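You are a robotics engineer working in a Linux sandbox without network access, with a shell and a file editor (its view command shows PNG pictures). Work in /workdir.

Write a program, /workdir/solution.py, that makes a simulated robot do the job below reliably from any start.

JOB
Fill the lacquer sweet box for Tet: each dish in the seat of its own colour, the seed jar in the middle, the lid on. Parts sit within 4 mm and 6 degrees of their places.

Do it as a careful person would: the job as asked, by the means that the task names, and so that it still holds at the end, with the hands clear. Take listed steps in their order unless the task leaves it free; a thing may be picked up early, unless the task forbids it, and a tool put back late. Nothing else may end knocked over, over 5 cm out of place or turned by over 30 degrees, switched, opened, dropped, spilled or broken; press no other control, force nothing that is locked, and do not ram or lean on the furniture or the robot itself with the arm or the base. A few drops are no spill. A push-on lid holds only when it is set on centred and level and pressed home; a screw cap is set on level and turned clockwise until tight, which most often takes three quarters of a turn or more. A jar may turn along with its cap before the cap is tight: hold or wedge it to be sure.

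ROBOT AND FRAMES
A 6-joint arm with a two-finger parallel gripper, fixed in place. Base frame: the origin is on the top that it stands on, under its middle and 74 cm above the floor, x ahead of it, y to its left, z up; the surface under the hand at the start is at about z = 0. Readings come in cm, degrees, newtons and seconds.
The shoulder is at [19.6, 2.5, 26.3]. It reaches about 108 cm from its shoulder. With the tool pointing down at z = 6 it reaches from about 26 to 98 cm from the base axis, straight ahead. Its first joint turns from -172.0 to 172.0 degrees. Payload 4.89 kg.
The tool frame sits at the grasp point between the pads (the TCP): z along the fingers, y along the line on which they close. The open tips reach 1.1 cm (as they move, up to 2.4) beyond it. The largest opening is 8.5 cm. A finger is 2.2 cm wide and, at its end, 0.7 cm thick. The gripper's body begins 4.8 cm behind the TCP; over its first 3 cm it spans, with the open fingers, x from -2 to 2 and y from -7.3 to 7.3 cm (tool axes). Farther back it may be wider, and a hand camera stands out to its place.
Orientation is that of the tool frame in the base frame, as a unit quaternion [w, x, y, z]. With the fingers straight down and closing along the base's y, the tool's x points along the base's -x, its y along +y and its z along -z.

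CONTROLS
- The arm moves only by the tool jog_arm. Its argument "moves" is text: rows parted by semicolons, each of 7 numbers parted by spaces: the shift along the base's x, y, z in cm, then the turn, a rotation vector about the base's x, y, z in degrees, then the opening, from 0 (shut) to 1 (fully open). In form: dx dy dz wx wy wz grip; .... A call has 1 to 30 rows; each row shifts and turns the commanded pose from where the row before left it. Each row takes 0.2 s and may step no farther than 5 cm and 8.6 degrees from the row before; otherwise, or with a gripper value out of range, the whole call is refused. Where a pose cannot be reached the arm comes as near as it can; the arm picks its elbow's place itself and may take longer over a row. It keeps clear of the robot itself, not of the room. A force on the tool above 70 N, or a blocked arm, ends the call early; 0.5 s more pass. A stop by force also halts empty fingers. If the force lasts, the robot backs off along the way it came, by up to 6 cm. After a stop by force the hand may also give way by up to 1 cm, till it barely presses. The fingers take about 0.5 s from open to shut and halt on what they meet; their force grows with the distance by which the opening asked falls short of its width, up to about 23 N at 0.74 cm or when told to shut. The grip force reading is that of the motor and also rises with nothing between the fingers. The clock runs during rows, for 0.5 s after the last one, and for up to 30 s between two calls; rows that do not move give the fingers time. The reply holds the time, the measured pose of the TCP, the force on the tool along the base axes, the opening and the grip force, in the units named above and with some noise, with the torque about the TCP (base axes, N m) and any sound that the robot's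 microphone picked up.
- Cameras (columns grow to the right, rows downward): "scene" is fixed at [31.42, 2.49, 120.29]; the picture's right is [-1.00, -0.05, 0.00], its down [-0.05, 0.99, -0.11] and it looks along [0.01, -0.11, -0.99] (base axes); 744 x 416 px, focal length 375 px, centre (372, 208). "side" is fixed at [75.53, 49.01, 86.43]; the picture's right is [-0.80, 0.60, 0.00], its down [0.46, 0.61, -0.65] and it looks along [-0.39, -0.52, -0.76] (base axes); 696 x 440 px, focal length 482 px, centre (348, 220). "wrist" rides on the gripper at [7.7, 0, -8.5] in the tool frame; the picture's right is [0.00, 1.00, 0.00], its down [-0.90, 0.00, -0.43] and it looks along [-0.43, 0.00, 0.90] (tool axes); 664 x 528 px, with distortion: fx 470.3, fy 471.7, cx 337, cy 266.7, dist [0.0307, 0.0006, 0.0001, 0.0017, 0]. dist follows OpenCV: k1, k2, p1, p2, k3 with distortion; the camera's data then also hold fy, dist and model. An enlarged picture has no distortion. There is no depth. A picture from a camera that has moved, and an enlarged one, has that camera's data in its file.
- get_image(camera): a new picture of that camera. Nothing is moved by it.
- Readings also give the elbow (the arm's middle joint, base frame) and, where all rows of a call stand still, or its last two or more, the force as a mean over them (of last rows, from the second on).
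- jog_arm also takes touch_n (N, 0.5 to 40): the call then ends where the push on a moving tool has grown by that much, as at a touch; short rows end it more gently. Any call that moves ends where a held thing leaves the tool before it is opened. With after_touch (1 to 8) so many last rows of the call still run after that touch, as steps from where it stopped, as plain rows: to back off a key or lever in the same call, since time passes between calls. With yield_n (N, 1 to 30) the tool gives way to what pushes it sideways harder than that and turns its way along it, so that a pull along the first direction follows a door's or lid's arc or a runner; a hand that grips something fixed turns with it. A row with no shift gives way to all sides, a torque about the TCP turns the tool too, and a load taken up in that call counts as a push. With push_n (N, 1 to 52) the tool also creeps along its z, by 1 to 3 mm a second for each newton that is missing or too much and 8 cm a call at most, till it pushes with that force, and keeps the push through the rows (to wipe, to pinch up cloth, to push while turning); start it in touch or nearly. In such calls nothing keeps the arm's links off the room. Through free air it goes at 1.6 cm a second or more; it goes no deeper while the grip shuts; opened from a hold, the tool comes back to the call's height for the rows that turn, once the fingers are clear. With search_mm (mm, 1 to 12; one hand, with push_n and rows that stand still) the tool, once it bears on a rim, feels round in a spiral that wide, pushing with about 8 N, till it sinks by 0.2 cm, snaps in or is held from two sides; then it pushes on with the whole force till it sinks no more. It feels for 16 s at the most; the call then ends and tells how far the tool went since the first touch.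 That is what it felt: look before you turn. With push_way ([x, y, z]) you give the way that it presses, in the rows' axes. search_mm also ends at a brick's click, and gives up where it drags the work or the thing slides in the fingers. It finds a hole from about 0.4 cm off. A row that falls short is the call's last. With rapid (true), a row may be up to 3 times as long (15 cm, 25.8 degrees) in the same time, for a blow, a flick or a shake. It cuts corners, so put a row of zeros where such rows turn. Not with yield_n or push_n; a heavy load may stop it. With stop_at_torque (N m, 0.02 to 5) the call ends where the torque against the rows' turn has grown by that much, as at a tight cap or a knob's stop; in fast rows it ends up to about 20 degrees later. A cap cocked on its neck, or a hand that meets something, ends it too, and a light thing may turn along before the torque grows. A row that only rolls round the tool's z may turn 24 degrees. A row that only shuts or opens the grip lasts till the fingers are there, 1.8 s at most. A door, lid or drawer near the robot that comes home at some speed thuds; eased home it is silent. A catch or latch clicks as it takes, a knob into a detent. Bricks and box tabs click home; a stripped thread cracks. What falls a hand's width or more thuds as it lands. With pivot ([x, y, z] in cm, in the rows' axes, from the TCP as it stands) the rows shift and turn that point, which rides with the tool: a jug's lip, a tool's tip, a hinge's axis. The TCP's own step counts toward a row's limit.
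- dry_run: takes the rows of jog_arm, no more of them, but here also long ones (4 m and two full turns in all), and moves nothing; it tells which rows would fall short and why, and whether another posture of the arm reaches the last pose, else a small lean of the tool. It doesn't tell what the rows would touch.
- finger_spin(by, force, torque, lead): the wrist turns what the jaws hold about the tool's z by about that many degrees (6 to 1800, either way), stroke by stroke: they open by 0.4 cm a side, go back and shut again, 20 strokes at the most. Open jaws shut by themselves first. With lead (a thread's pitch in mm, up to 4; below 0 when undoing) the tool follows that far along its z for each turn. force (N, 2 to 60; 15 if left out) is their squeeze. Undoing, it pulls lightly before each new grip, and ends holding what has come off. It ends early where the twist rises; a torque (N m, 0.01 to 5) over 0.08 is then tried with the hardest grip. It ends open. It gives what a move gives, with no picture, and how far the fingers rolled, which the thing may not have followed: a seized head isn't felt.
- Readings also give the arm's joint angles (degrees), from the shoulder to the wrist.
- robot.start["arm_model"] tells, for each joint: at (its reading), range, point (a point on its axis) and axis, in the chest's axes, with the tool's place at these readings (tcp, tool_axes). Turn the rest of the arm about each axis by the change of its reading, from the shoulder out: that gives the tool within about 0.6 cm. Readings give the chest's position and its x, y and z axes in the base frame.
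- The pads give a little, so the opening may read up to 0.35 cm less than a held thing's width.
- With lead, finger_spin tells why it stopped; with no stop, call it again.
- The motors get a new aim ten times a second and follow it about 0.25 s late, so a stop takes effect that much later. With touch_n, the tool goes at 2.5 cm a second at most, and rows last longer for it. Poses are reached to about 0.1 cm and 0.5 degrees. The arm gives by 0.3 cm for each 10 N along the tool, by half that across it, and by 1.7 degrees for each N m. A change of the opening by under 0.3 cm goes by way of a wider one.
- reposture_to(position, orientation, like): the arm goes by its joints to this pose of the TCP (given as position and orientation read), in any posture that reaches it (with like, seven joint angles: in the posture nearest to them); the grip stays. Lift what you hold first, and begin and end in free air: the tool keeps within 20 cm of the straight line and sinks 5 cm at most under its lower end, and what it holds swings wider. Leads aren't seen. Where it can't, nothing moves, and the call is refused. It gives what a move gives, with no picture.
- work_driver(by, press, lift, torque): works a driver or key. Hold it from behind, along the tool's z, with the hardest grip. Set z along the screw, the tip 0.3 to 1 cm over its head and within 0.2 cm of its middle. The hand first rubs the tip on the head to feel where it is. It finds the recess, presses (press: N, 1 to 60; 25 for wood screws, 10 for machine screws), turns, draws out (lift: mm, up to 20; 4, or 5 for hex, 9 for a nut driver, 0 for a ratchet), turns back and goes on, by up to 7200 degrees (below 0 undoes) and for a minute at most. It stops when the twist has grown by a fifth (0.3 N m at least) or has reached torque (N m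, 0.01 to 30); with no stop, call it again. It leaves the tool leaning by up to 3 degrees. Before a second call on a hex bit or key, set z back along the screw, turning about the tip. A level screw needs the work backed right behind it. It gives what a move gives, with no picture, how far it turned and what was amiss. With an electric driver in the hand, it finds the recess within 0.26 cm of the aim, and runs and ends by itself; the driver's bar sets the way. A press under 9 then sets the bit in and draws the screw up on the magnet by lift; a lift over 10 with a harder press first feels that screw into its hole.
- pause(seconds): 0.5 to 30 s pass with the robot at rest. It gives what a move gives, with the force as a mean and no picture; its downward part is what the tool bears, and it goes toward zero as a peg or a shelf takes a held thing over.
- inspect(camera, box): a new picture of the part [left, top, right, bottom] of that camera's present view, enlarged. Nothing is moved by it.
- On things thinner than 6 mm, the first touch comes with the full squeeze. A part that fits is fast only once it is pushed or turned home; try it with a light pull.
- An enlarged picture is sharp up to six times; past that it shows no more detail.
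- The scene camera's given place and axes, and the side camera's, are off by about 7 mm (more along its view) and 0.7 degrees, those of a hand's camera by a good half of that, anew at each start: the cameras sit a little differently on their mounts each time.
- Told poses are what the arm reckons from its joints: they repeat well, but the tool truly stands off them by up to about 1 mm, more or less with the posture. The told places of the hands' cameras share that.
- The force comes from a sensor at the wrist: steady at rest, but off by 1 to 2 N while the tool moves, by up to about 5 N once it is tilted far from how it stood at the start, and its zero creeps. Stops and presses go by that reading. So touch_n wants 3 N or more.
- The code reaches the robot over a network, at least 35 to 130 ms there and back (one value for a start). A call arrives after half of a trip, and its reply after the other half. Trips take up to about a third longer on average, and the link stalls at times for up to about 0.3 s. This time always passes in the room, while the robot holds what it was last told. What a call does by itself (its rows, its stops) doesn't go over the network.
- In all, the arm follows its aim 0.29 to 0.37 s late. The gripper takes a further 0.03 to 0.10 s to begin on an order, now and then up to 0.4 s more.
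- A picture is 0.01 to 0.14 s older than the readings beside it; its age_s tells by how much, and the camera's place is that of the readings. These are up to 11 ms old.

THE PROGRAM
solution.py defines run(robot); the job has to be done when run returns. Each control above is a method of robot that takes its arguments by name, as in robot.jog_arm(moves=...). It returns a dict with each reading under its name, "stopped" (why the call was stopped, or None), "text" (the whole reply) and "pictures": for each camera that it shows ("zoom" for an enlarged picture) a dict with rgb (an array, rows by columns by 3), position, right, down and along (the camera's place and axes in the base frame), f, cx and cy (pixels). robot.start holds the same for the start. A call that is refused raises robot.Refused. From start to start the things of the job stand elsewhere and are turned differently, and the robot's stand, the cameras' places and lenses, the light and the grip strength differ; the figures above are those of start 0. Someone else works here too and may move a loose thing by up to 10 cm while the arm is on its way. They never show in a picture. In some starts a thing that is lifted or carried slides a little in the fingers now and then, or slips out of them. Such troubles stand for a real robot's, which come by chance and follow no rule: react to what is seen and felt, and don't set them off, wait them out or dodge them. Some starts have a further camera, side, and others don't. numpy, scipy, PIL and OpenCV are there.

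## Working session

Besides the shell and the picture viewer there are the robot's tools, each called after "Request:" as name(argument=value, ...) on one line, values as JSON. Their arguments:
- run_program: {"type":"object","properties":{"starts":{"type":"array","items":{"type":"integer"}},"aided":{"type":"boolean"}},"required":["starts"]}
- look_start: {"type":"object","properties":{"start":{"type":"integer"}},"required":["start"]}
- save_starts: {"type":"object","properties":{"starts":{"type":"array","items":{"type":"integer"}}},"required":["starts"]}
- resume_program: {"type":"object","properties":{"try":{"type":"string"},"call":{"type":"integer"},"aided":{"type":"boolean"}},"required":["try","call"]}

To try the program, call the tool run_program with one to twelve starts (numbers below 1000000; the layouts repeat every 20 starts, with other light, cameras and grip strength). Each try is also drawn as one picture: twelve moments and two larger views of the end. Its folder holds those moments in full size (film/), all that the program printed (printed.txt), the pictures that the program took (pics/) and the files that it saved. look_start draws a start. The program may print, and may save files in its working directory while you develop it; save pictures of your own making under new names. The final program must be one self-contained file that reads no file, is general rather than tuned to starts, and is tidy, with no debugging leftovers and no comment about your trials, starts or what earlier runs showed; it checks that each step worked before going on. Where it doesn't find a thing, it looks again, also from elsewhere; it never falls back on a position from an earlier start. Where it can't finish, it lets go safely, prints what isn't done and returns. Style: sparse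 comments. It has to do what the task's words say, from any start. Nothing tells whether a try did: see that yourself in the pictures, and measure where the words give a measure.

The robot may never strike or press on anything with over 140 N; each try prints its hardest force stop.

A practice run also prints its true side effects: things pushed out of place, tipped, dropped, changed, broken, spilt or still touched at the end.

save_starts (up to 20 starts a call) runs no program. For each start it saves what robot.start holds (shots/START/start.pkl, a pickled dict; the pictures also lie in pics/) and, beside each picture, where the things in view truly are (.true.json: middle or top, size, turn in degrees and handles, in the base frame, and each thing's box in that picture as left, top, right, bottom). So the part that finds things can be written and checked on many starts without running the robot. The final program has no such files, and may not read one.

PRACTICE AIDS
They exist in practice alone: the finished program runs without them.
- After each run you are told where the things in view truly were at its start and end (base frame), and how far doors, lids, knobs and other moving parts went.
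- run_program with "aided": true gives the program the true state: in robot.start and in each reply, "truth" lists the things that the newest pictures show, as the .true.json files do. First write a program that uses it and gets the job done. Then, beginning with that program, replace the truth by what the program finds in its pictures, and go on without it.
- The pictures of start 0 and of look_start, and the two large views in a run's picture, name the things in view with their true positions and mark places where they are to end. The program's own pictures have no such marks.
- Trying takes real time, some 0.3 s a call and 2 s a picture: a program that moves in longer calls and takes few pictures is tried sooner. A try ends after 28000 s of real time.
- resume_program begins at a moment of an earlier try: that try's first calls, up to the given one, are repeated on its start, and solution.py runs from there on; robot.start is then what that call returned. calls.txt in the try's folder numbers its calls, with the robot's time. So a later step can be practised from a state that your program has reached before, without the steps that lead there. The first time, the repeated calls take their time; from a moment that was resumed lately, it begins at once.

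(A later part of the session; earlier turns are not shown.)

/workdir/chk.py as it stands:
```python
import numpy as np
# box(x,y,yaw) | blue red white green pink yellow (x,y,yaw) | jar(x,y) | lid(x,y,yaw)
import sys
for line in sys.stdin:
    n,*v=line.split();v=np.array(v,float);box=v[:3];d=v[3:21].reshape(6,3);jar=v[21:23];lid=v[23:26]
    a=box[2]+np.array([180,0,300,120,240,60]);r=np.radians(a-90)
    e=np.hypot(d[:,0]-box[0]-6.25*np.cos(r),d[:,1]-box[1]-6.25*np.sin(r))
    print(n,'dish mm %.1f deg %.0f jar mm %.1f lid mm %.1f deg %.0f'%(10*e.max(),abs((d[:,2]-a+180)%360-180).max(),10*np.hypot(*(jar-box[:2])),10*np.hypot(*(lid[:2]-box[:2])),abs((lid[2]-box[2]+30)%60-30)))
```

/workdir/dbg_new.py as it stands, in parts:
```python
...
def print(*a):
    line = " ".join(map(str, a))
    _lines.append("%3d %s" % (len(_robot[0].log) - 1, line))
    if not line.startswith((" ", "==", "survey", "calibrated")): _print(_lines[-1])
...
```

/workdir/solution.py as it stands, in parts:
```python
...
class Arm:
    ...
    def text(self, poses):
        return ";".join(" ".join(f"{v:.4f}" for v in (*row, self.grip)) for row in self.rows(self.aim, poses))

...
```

Request:
run_program(starts=[467,450,451,452,453,454,455,456,457,458,459])

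```text
start 467: the program ran to its end; ended at 1843 s after 952 calls; force stops 0; side effects: none; picture: runs/051_start467/film.png
truly, at the start (base frame, cm): lacquer sweet box middle [32.4, -8.8, 1.6], turned 87.0 degrees; blue sweet dish middle [51.6, -40.0, 1.8], turned -22.0 degrees; red sweet dish middle [47.8, -52.3, 2.1], turned -13.0 degrees; white sweet dish middle [43.7, -27.2, 2.6], turned 14.0 degrees; green sweet dish middle [27.8, -52.3, 2.6], turned -147.0 degrees; pink sweet dish middle [31.5, -39.5, 2.6], turned 90.0 degrees; yellow sweet dish middle [21.6, -31.6, 2.6], turned -161.0 degrees; seed jar middle [59.6, 3.1, 2.8], turned 110.0 degrees; lacquer lid middle [29.3, 27.0, 5.4], turned 86.0 degrees; bamboo board middle [31.0, -39.5, 0.6], turned 90.0 degrees; racket charging dock middle [7.0, -64.0, 30.1], turned -180.0 degrees
truly, at the end (base frame, cm): lacquer sweet box middle [32.4, -8.8, 1.6], turned 87.0 degrees; blue sweet dish middle [26.2, -8.6, 3.4], turned -92.0 degrees; red sweet dish middle [47.8, -52.3, 2.1], turned -13.0 degrees; white sweet dish middle [45.9, -27.7, 2.3], turned 21.0 degrees; green sweet dish middle [29.6, -3.2, 3.4], turned -152.0 degrees; pink sweet dish middle [29.0, -14.1, 3.4], turned -33.0 degrees; yellow sweet dish middle [35.8, -3.4, 3.4], turned 147.0 degrees; seed jar middle [59.6, 3.1, 2.8], turned 110.0 degrees; lacquer lid middle [29.3, 27.0, 5.4], turned 86.0 degrees; bamboo board middle [31.0, -39.5, 0.6], turned 90.0 degrees; bamboo board middle [27.8, 23.6, 0.6], turned 86.0 degrees
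truly, parts that move: racket key slides from 0 (shut) to 2 (open) mm: -0 at the start, -0 to -0 on the way, -0 at the end
the white dish is not where it was
the white dish is not where it was
the white dish does not go into its place
the white dish does not go into its place
Not in place: red dish, white dish, jar, lid

start 450: the program ran to its end; ended at 658 s after 344 calls; force stops 0; side effects: none; picture: runs/051_start450/film.png
truly, at the start (base frame, cm): lacquer sweet box middle [33.0, -3.0, 1.6], turned 90.0 degrees; blue sweet dish middle [50.9, -30.6, 1.8], turned -14.0 degrees; red sweet dish middle [28.9, -41.1, 2.6], turned -35.0 degrees; white sweet dish middle [37.2, -29.5, 2.6], turned 77.0 degrees; green sweet dish middle [46.4, -46.3, 1.8], turned -131.0 degrees; pink sweet dish middle [16.8, -41.7, 2.6], turned 99.0 degrees; yellow sweet dish middle [22.2, -27.2, 2.6], turned 132.0 degrees; seed jar middle [49.2, 3.2, 2.8], turned 172.0 degrees; lacquer lid middle [34.1, 32.0, 5.4], turned 8.0 degrees
truly, at the end (base frame, cm): lacquer sweet box middle [33.0, -3.0, 1.6], turned 90.0 degrees; blue sweet dish middle [26.7, -3.0, 3.4], turned -90.0 degrees; red sweet dish middle [39.2, -3.0, 3.4], turned 90.0 degrees; white sweet dish middle [36.2, -8.4, 3.4], turned 31.0 degrees; green sweet dish middle [29.9, 2.4, 3.4], turned -150.0 degrees; pink sweet dish middle [29.9, -8.4, 3.4], turned -30.0 degrees; yellow sweet dish middle [36.0, 2.5, 3.4], turned 150.0 degrees; seed jar middle [33.1, -2.9, 4.4], turned 21.0 degrees; lacquer lid middle [33.1, -3.0, 6.2], turned 150.0 degrees; bamboo board middle [31.0, 28.5, 0.6], turned 90.0 degrees; bamboo board middle [27.1, -35.7, 0.6], turned 81.0 degrees
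truly, parts that move: racket key slides from 0 (shut) to 2 (open) mm: -0 at the start, -0 to -0 on the way, -0 at the end
The box is filled and closed.

start 451: the program ran to its end; ended at 587 s after 320 calls; force stops 0; side effects: none; picture: runs/051_start451/film.png
truly, at the start (base frame, cm): lacquer sweet box middle [36.2, -7.5, 1.6], turned 3.0 degrees; blue sweet dish middle [25.5, -53.4, 2.6], turned 139.0 degrees; red sweet dish middle [37.7, -43.1, 2.6], turned -96.0 degrees; white sweet dish middle [50.1, -46.9, 1.8], turned 75.0 degrees; green sweet dish middle [52.0, -33.4, 1.8], turned -86.0 degrees; pink sweet dish middle [20.5, -32.5, 2.6], turned -158.0 degrees; yellow sweet dish middle [30.4, -31.8, 2.6], turned -96.0 degrees; seed jar middle [50.5, 18.2, 2.8], turned -170.0 degrees; lacquer lid middle [31.6, 26.3, 5.4], turned 87.0 degrees; bamboo board middle [28.8, -42.1, 0.6], turned 84.0 degrees; racket charging dock middle [7.0, -64.0, 30.1], turned -180.0 degrees
truly, at the end (base frame, cm): lacquer sweet box middle [36.2, -7.5, 1.6], turned 3.0 degrees; blue sweet dish middle [35.8, -1.2, 3.4], turned -177.0 degrees; red sweet dish middle [36.5, -13.8, 3.4], turned 3.0 degrees; white sweet dish middle [31.0, -10.8, 3.4], turned -56.0 degrees; green sweet dish middle [41.4, -4.0, 3.4], turned 124.0 degrees; pink sweet dish middle [30.6, -4.6, 3.4], turned -116.0 degrees; yellow sweet dish middle [41.8, -10.3, 3.4], turned 63.0 degrees; seed jar middle [36.1, -7.4, 4.4], turned 69.0 degrees; lacquer lid middle [36.1, -7.5, 6.2], turned -117.0 degrees; bamboo board middle [30.2, 22.8, 0.6], turned 87.0 degrees; bamboo board middle [28.8, -42.1, 0.6], turned 84.0 degrees
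truly, parts that move: racket key slides from 0 (shut) to 2 (open) mm: -0 at the start, -0 to -0 on the way, -0 at the end
The box is filled and closed.

start 452: the program ran to its end; ended at 719 s after 390 calls; force stops 0; side effects: none; picture: runs/051_start452/film.png
truly, at the start (base frame, cm): lacquer sweet box middle [33.0, -8.0, 1.6], turned 90.0 degrees; blue sweet dish middle [57.4, -49.3, 1.8], turned -179.0 degrees; red sweet dish middle [40.0, -39.5, 2.6], turned -90.0 degrees; white sweet dish middle [38.3, -30.2, 2.6], turned -2.0 degrees; green sweet dish middle [52.0, -26.1, 1.8], turned -134.0 degrees; pink sweet dish middle [26.3, -42.1, 2.6], turned -102.0 degrees; yellow sweet dish middle [25.1, -29.3, 2.6], turned -174.0 degrees; seed jar middle [54.8, 0.7, 2.8], turned -44.0 degrees; lacquer lid middle [29.7, 26.4, 5.4], turned 91.0 degrees
truly, at the end (base frame, cm): lacquer sweet box middle [33.0, -8.0, 1.6], turned 90.0 degrees; blue sweet dish middle [26.8, -8.0, 3.4], turned -90.0 degrees; red sweet dish middle [39.3, -8.0, 3.4], turned 90.0 degrees; white sweet dish middle [36.1, -13.5, 3.4], turned 30.0 degrees; green sweet dish middle [29.8, -2.6, 3.4], turned -150.0 degrees; pink sweet dish middle [29.8, -13.4, 3.4], turned -30.0 degrees; yellow sweet dish middle [36.0, -2.5, 3.4], turned 150.0 degrees; seed jar middle [33.1, -7.9, 4.4], turned 136.0 degrees; lacquer lid middle [33.0, -7.9, 6.2], turned -150.0 degrees; bamboo board middle [31.0, -39.5, 0.6], turned 90.0 degrees; bamboo board middle [28.6, 22.9, 0.6], turned 91.0 degrees
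truly, parts that move: racket key slides from 0 (shut) to 2 (open) mm: -0 at the start, -0 to -0 on the way, -0 at the end
the green dish is not where it was
The box is filled and closed.

start 453: the program ran to its end; ended at 605 s after 327 calls; force stops 0; side effects: none; picture: runs/051_start453/film.png
truly, at the start (base frame, cm): lacquer sweet box middle [39.8, -7.5, 1.6], turned 90.0 degrees; blue sweet dish middle [40.0, -50.0, 2.6], turned 90.0 degrees; red sweet dish middle [40.0, -39.5, 2.6], turned -90.0 degrees; white sweet dish middle [57.1, -18.0, 1.8], turned -8.0 degrees; green sweet dish middle [52.0, -44.3, 1.8], turned 48.0 degrees; pink sweet dish middle [25.3, -48.0, 2.6], turned -150.0 degrees; yellow sweet dish middle [25.8, -28.2, 2.6], turned 79.0 degrees; seed jar middle [56.5, 1.4, 2.8], turned -150.0 degrees; lacquer lid middle [32.7, 27.4, 5.4], turned 89.0 degrees
truly, at the end (base frame, cm): lacquer sweet box middle [39.8, -7.5, 1.6], turned 90.0 degrees; blue sweet dish middle [33.5, -7.5, 3.4], turned -90.0 degrees; red sweet dish middle [46.0, -7.4, 3.4], turned 90.0 degrees; white sweet dish middle [42.9, -12.9, 3.4], turned 30.0 degrees; green sweet dish middle [36.6, -2.1, 3.4], turned -150.0 degrees; pink sweet dish middle [36.7, -12.9, 3.4], turned -29.0 degrees; yellow sweet dish middle [42.9, -2.1, 3.4], turned 150.0 degrees; seed jar middle [39.8, -7.5, 4.4], turned 180.0 degrees; lacquer lid middle [39.9, -7.5, 6.2], turned -30.0 degrees; bamboo board middle [31.5, 23.9, 0.6], turned 89.0 degrees; bamboo board middle [31.0, -39.5, 0.6], turned 90.0 degrees
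truly, parts that move: racket key slides from 0 (shut) to 2 (open) mm: -0 at the start, -0 to -0 on the way, -0 at the end
The box is filled and closed.

start 454: the program ran to its end; ended at 590 s after 331 calls; force stops 0; side effects: none; picture: runs/051_start454/film.png
truly, at the start (base frame, cm): lacquer sweet box middle [32.6, -47.1, 1.6], turned 90.0 degrees; blue sweet dish middle [40.0, -94.3, 2.6], turned 106.0 degrees; red sweet dish middle [30.8, -82.6, 2.6], turned -180.0 degrees; white sweet dish middle [57.1, -57.7, 1.8], turned -159.0 degrees; green sweet dish middle [29.6, -91.8, 2.6], turned -92.0 degrees; pink sweet dish middle [19.8, -86.8, 2.6], turned 100.0 degrees; yellow sweet dish middle [22.5, -74.4, 2.6], turned 172.0 degrees; seed jar middle [49.0, -40.1, 2.8], turned 144.0 degrees; lacquer lid middle [35.1, -12.3, 5.4], turned -84.0 degrees; racket charging dock middle [7.0, -104.0, 30.1], turned -180.0 degrees; racket key middle [7.0, -102.6, 44.9], slid to -0.0 (shut 0.0, open 0.2); mosquito racket middle [7.0, -104.0, 50.9], turned 180.0 degrees
truly, at the end (base frame, cm): lacquer sweet box middle [32.6, -47.1, 1.6], turned 90.0 degrees; blue sweet dish middle [26.4, -47.0, 3.4], turned -90.0 degrees; red sweet dish middle [38.9, -47.1, 3.4], turned 89.0 degrees; white sweet dish middle [35.8, -52.5, 3.4], turned 30.0 degrees; green sweet dish middle [29.5, -41.6, 3.4], turned -150.0 degrees; pink sweet dish middle [29.5, -52.5, 3.4], turned -31.0 degrees; yellow sweet dish middle [35.7, -41.7, 3.4], turned 150.0 degrees; seed jar middle [32.7, -47.0, 4.4], turned 144.0 degrees; lacquer lid middle [32.7, -47.1, 6.2], turned 149.0 degrees; bamboo board middle [28.6, -16.4, 0.6], turned 91.0 degrees; bamboo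 board middle [29.4, -81.3, 0.6], turned 88.0 degrees
truly, parts that move: racket key slides from 0 (shut) to 2 (open) mm: -0 at the start, -0 to -0 on the way, -0 at the end
The box is filled and closed.

start 455: the program ran to its end; ended at 702 s after 370 calls; force stops 0; side effects: none; picture: runs/051_start455/film.png
truly, at the start (base frame, cm): lacquer sweet box middle [32.2, -14.2, 1.6], turned 93.0 degrees; blue sweet dish middle [20.0, -38.9, 2.6], turned -43.0 degrees; red sweet dish middle [32.3, -52.6, 2.6], turned -178.0 degrees; white sweet dish middle [44.6, -34.6, 2.2], turned -41.0 degrees; green sweet dish middle [48.5, -46.0, 1.8], turned -92.0 degrees; pink sweet dish middle [19.2, -50.4, 2.6], turned 23.0 degrees; yellow sweet dish middle [30.1, -35.7, 2.6], turned -92.0 degrees; seed jar middle [52.5, -21.2, 2.8], turned -29.0 degrees; lacquer lid middle [33.7, 23.3, 5.4], turned 121.0 degrees; bamboo board middle [28.9, 19.2, 0.6], turned 85.0 degrees
truly, at the end (base frame, cm): lacquer sweet box middle [32.1, -14.2, 1.6], turned 93.0 degrees; blue sweet dish middle [25.9, -14.5, 3.4], turned -87.0 degrees; red sweet dish middle [38.4, -13.8, 3.4], turned 93.0 degrees; white sweet dish middle [35.5, -19.4, 3.4], turned 32.0 degrees; green sweet dish middle [28.8, -8.9, 3.4], turned -148.0 degrees; pink sweet dish middle [29.3, -19.7, 3.4], turned -27.0 degrees; yellow sweet dish middle [34.9, -8.6, 3.4], turned 153.0 degrees; seed jar middle [32.2, -14.2, 4.4], turned -146.0 degrees; lacquer lid middle [32.2, -14.2, 6.2], turned 33.0 degrees; bamboo board middle [29.1, -46.1, 0.6], turned 88.0 degrees; bamboo board middle [28.9, 19.2, 0.6], turned 85.0 degrees
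truly, parts that move: racket key slides from 0 (shut) to 2 (open) mm: -0 at the start, -0 to -0 on the way, -0 at the end
the white dish slipped from the fingers
The box is filled and closed.

start 456: the program ran to its end; ended at 650 s after 340 calls; force stops 0; side effects: none; picture: runs/051_start456/film.png
truly, at the start (base frame, cm): lacquer sweet box middle [33.0, -8.0, 1.6], turned 90.0 degrees; blue sweet dish middle [53.2, -54.7, 1.8], turned 10.0 degrees; red sweet dish middle [40.0, -39.5, 2.6], turned -90.0 degrees; white sweet dish middle [23.4, -32.7, 2.6], turned 76.0 degrees; green sweet dish middle [28.7, -48.5, 2.6], turned -80.0 degrees; pink sweet dish middle [49.7, -38.7, 1.8], turned 37.0 degrees; yellow sweet dish middle [48.7, -25.2, 1.9], turned -168.0 degrees; seed jar middle [49.2, -1.9, 2.8], turned -71.0 degrees; lacquer lid middle [32.2, 26.0, 5.4], turned 91.0 degrees; bamboo board middle [31.0, -39.5, 0.6], turned 90.0 degrees
truly, at the end (base frame, cm): lacquer sweet box middle [33.0, -8.0, 1.6], turned 90.0 degrees; blue sweet dish middle [26.7, -8.0, 3.4], turned -91.0 degrees; red sweet dish middle [39.3, -8.0, 3.4], turned 90.0 degrees; white sweet dish middle [36.2, -13.3, 3.4], turned 30.0 degrees; green sweet dish middle [29.9, -2.6, 3.4], turned -150.0 degrees; pink sweet dish middle [29.9, -13.4, 3.4], turned -30.0 degrees; yellow sweet dish middle [36.1, -2.5, 3.4], turned 150.0 degrees; seed jar middle [33.0, -8.0, 4.4], turned 169.0 degrees; lacquer lid middle [32.9, -7.9, 6.2], turned -150.0 degrees; bamboo board middle [31.0, -39.5, 0.6], turned 90.0 degrees; bamboo board middle [31.0, 22.5, 0.6], turned 91.0 degrees
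truly, parts that move: racket key slides from 0 (shut) to 2 (open) mm: -0 at the start, -0 to -0 on the way, -0 at the end
The box is filled and closed.

start 457: the program ran to its end; ended at 574 s after 318 calls; force stops 0; side effects: none; picture: runs/051_start457/film.png
truly, at the start (base frame, cm): lacquer sweet box middle [33.1, -7.3, 1.6], turned 87.0 degrees; blue sweet dish middle [22.0, -53.2, 2.6], turned -1.0 degrees; red sweet dish middle [25.4, -44.8, 2.6], turned 163.0 degrees; white sweet dish middle [38.3, -30.1, 2.6], turned 88.0 degrees; green sweet dish middle [19.8, -33.4, 2.6], turned 155.0 degrees; pink sweet dish middle [51.1, -34.0, 1.8], turned -124.0 degrees; yellow sweet dish middle [40.1, -52.4, 2.6], turned 80.0 degrees; seed jar middle [53.8, -2.5, 2.8], turned -109.0 degrees; lacquer lid middle [32.2, 27.0, 5.4], turned 90.0 degrees; racket charging dock middle [7.0, -64.0, 30.1], turned 180.0 degrees; bamboo board middle [28.9, -40.3, 0.6], turned 88.0 degrees
truly, at the end (base frame, cm): lacquer sweet box middle [33.1, -7.3, 1.6], turned 87.0 degrees; blue sweet dish middle [26.8, -7.1, 3.4], turned -93.0 degrees; red sweet dish middle [39.3, -7.5, 3.4], turned 88.0 degrees; white sweet dish middle [36.0, -12.8, 3.4], turned 28.0 degrees; green sweet dish middle [30.3, -1.8, 3.4], turned -153.0 degrees; pink sweet dish middle [29.7, -12.6, 3.4], turned -32.0 degrees; yellow sweet dish middle [36.4, -2.0, 3.4], turned 148.0 degrees; seed jar middle [33.0, -7.3, 4.4], turned 98.0 degrees; lacquer lid middle [33.1, -7.3, 6.2], turned -153.0 degrees; bamboo board middle [31.0, 23.5, 0.6], turned 90.0 degrees; bamboo board middle [28.9, -40.3, 0.6], turned 88.0 degrees
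truly, parts that move: racket key slides from 0 (shut) to 2 (open) mm: -0 at the start, -0 to -0 on the way, -0 at the end
The box is filled and closed.

start 458: the program ran to its end; ended at 579 s after 320 calls; force stops 0; side effects: none; picture: runs/051_start458/film.png
truly, at the start (base frame, cm): lacquer sweet box middle [38.7, -9.5, 1.6], turned -5.0 degrees; blue sweet dish middle [26.8, -27.9, 2.6], turned -177.0 degrees; red sweet dish middle [31.6, -38.2, 2.6], turned 102.0 degrees; white sweet dish middle [21.0, -43.3, 2.6], turned 58.0 degrees; green sweet dish middle [32.6, -61.1, 1.8], turned 4.0 degrees; pink sweet dish middle [50.3, -49.1, 1.8], turned -55.0 degrees; yellow sweet dish middle [51.3, -37.2, 1.8], turned -153.0 degrees; seed jar middle [57.7, 2.8, 2.8], turned 21.0 degrees; lacquer lid middle [29.9, 25.9, 5.4], turned 87.0 degrees; bamboo board middle [31.0, -39.5, 0.6], turned 90.0 degrees; racket charging dock middle [7.0, -64.0, 30.1], turned -180.0 degrees
truly, at the end (base frame, cm): lacquer sweet box middle [38.7, -9.5, 1.6], turned -5.0 degrees; blue sweet dish middle [39.2, -3.3, 3.4], turned 175.0 degrees; red sweet dish middle [38.2, -15.8, 3.4], turned -6.0 degrees; white sweet dish middle [33.0, -12.1, 3.4], turned -65.0 degrees; green sweet dish middle [44.3, -6.9, 3.4], turned 114.0 degrees; pink sweet dish middle [33.6, -5.9, 3.4], turned -125.0 degrees; yellow sweet dish middle [43.8, -13.1, 3.4], turned 55.0 degrees; seed jar middle [38.6, -9.5, 4.4], turned -74.0 degrees; lacquer lid middle [38.6, -9.5, 6.2], turned -65.0 degrees; bamboo board middle [31.0, -39.5, 0.6], turned 90.0 degrees; bamboo board middle [28.5, 22.5, 0.6], turned 87.0 degrees
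truly, parts that move: racket key slides from 0 (shut) to 2 (open) mm: -0 at the start, -0 to -0 on the way, -0 at the end
The box is filled and closed.

start 459: the program ran to its end; ended at 640 s after 338 calls; force stops 0; side effects: none; picture: runs/051_start459/film.png
truly, at the start (base frame, cm): lacquer sweet box middle [34.3, -8.7, 1.6], turned 95.0 degrees; blue sweet dish middle [34.9, -51.6, 2.6], turned 2.0 degrees; red sweet dish middle [36.7, -40.2, 2.6], turned -87.0 degrees; white sweet dish middle [49.0, -28.9, 1.8], turned 90.0 degrees; green sweet dish middle [22.7, -49.0, 2.6], turned -176.0 degrees; pink sweet dish middle [55.3, -51.3, 1.8], turned 9.0 degrees; yellow sweet dish middle [27.4, -39.4, 2.6], turned -97.0 degrees; seed jar middle [53.4, 12.8, 2.8], turned -142.0 degrees; lacquer lid middle [32.2, 27.0, 5.4], turned 90.0 degrees
truly, at the end (base frame, cm): lacquer sweet box middle [34.3, -8.7, 1.6], turned 95.0 degrees; blue sweet dish middle [28.1, -9.3, 3.4], turned -85.0 degrees; red sweet dish middle [40.6, -8.0, 3.4], turned 95.0 degrees; white sweet dish middle [38.0, -13.7, 3.4], turned 35.0 degrees; green sweet dish middle [30.7, -3.6, 3.4], turned -145.0 degrees; pink sweet dish middle [31.7, -14.4, 3.4], turned -24.0 degrees; yellow sweet dish middle [36.9, -3.0, 3.4], turned 156.0 degrees; seed jar middle [34.4, -8.7, 4.4], turned 74.0 degrees; lacquer lid middle [34.4, -8.6, 6.2], turned -145.0 degrees; bamboo board middle [27.7, -40.7, 0.6], turned 93.0 degrees; bamboo board middle [31.0, 23.5, 0.6], turned 90.0 degrees
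truly, parts that move: racket key slides from 0 (shut) to 2 (open) mm: -0 at the start, -0 to -0 on the way, -0 at the end
The box is filled and closed.
```

```bash
cd /workdir && cmp solution.py final_051.py && echo same && python3 chk.py <<'E'
450 33.0 -3.0 90 26.7 -3.0 -90 39.2 -3.0 90 36.2 -8.4 31 29.9 2.4 -150 29.9 -8.4 -30 36.0 2.5 150 33.1 -2.9 33.1 -3.0 150
451 36.2 -7.5 3 35.8 -1.2 -177 36.5 -13.8 3 31.0 -10.8 -56 41.4 -4.0 124 30.6 -4.6 -116 41.8 -10.3 63 36.1 -7.4 36.1 -7.5 -117
452 33.0 -8.0 90 26.8 -8.0 -90 39.3 -8.0 90 36.1 -13.5 30 29.8 -2.6 -150 29.8 -13.4 -30 36.0 -2.5 150 33.1 -7.9 33.0 -7.9 -150
453 39.8 -7.5 90 33.5 -7.5 -90 46.0 -7.4 90 42.9 -12.9 30 36.6 -2.1 -150 36.7 -12.9 -29 42.9 -2.1 150 39.8 -7.5 39.9 -7.5 -30
454 32.6 -47.1 90 26.4 -47.0 -90 38.9 -47.1 89 35.8 -52.5 30 29.5 -41.6 -150 29.5 -52.5 -31 35.7 -41.7 150 32.7 -47.0 32.7 -47.1 149
455 32.1 -14.2 93 25.9 -14.5 -87 38.4 -13.8 93 35.5 -19.4 32 28.8 -8.9 -148 29.3 -19.7 -27 34.9 -8.6 153 32.2 -14.2 32.2 -14.2 33
456 33.0 -8.0 90 26.7 -8.0 -91 39.3 -8.0 90 36.2 -13.3 30 29.9 -2.6 -150 29.9 -13.4 -30 36.1 -2.5 150 33.0 -8.0 32.9 -7.9 -150
457 33.1 -7.3 87 26.8 -7.1 -93 39.3 -7.5 88 36.0 -12.8 28 30.3 -1.8 -153 29.7 -12.6 -32 36.4 -2.0 148 33.0 -7.3 33.1 -7.3 -153
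458 38.7 -9.5 -5 39.2 -3.3 175 38.2 -15.8 -6 33.0 -12.1 -65 44.3 -6.9 114 33.6 -5.9 -125 43.8 -13.1 55 38.6 -9.5 38.6 -9.5 -65
459 34.3 -8.7 95 28.1 -9.3 -85 40.6 -8.0 95 38.0 -13.7 35 30.7 -3.6 -145 31.7 -14.4 -24 36.9 -3.0 156 34.4 -8.7 34.4 -8.6 -145
E
python3 - <<'E'
from PIL import Image, ImageDraw
import glob
fs=sorted(glob.glob('runs/051_start467/pics/*_wrist.png'),key=lambda f:int(f.split('/')[-1].split('_')[0]))
print(len(fs))
fs=fs[len(fs)//4:];fs=[fs[round(k*(len(fs)-1)/29)] for k in range(30)]
W,H=300,238;im=Image.new('RGB',(6*W,5*H))
for k,f in enumerate(fs):
    p=Image.open(f).convert('RGB').resize((W,H));ImageDraw.Draw(p).text((4,4),f.split('/')[-1][:4],fill=(0,255,255));im.paste(p,((k%6)*W,(k//6)*H))
im.save('m467b.png')
E
```

```text
same
450 dish mm 1.5 deg 1 jar mm 1.4 lid mm 1.0 deg 0
451 dish mm 1.1 deg 1 jar mm 1.4 lid mm 1.0 deg 0
452 dish mm 1.5 deg 0 jar mm 1.4 lid mm 1.0 deg 0
453 dish mm 1.1 deg 1 jar mm 0.0 lid mm 1.0 deg 0
454 dish mm 1.1 deg 1 jar mm 1.4 lid mm 1.0 deg 1
455 dish mm 1.2 deg 1 jar mm 1.0 lid mm 1.0 deg 0
456 dish mm 1.4 deg 1 jar mm 0.0 lid mm 1.4 deg 0
457 dish mm 1.4 deg 1 jar mm 1.0 lid mm 0.0 deg 0
458 dish mm 0.9 deg 1 jar mm 1.0 lid mm 1.0 deg 0
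459 dish mm 1.7 deg 1 jar mm 1.0 lid mm 1.4 deg 0
217
```

View /workdir/runs/051_start467/film.png

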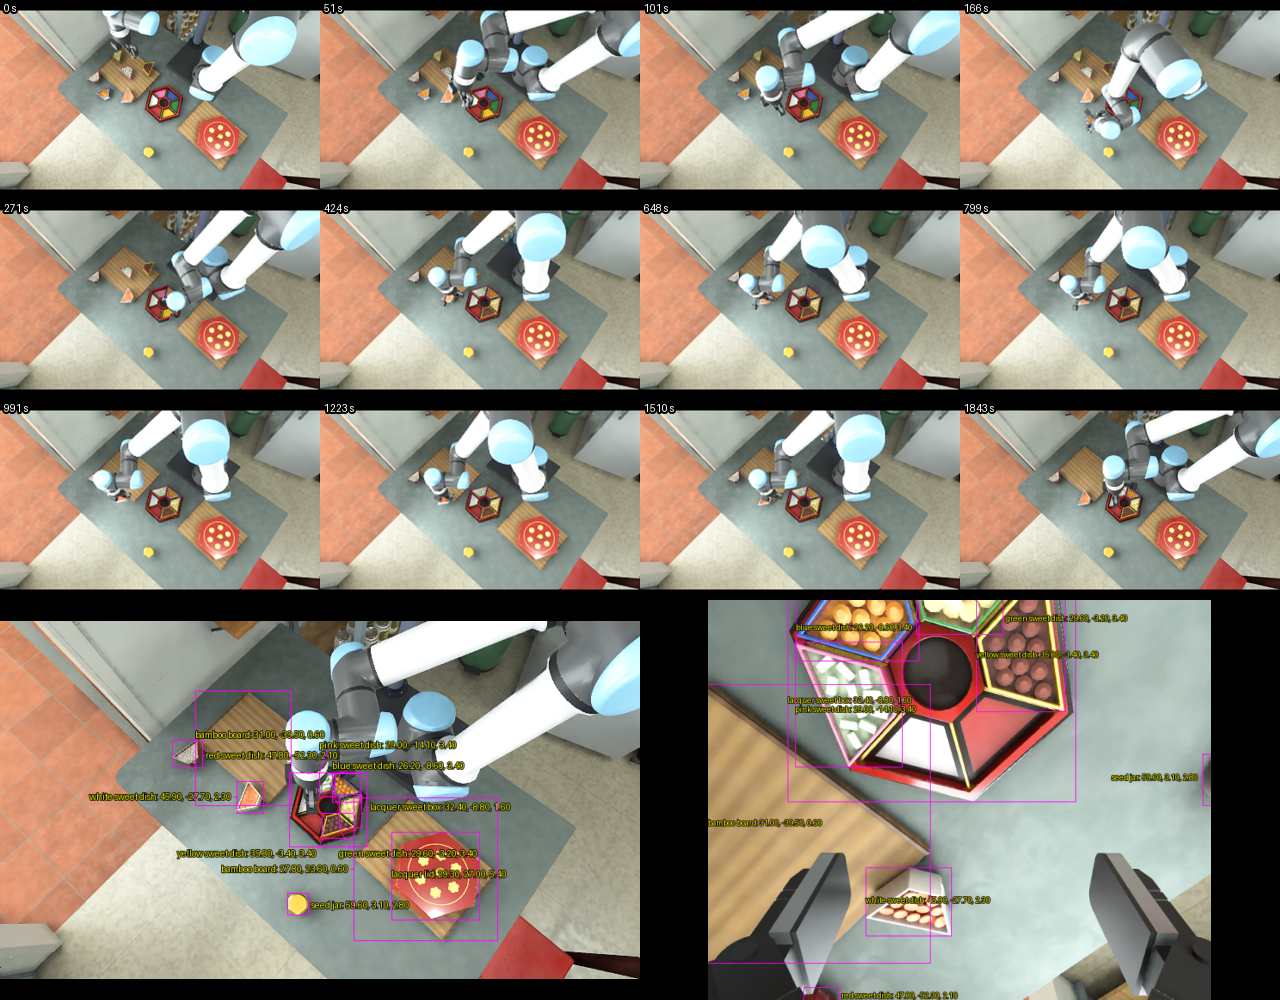

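View /workdir/m467b.png

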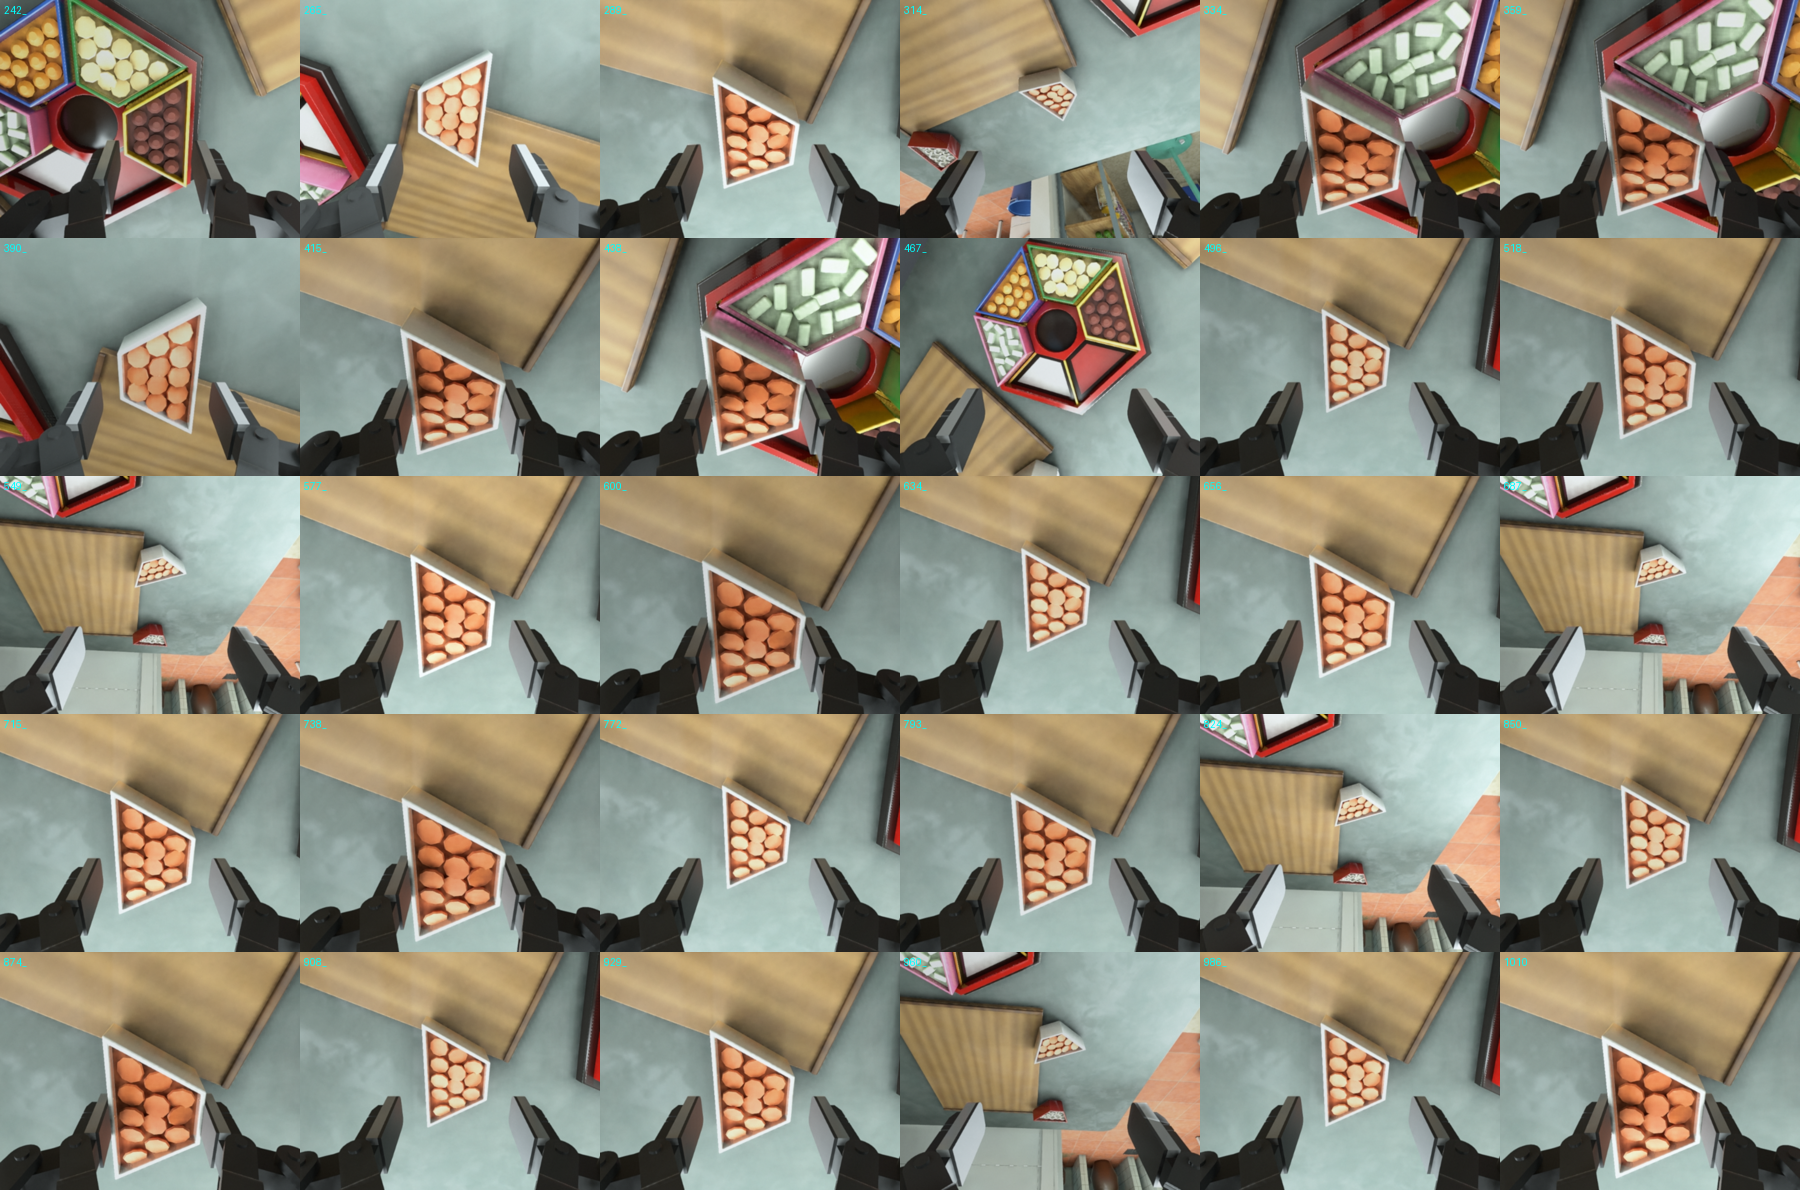

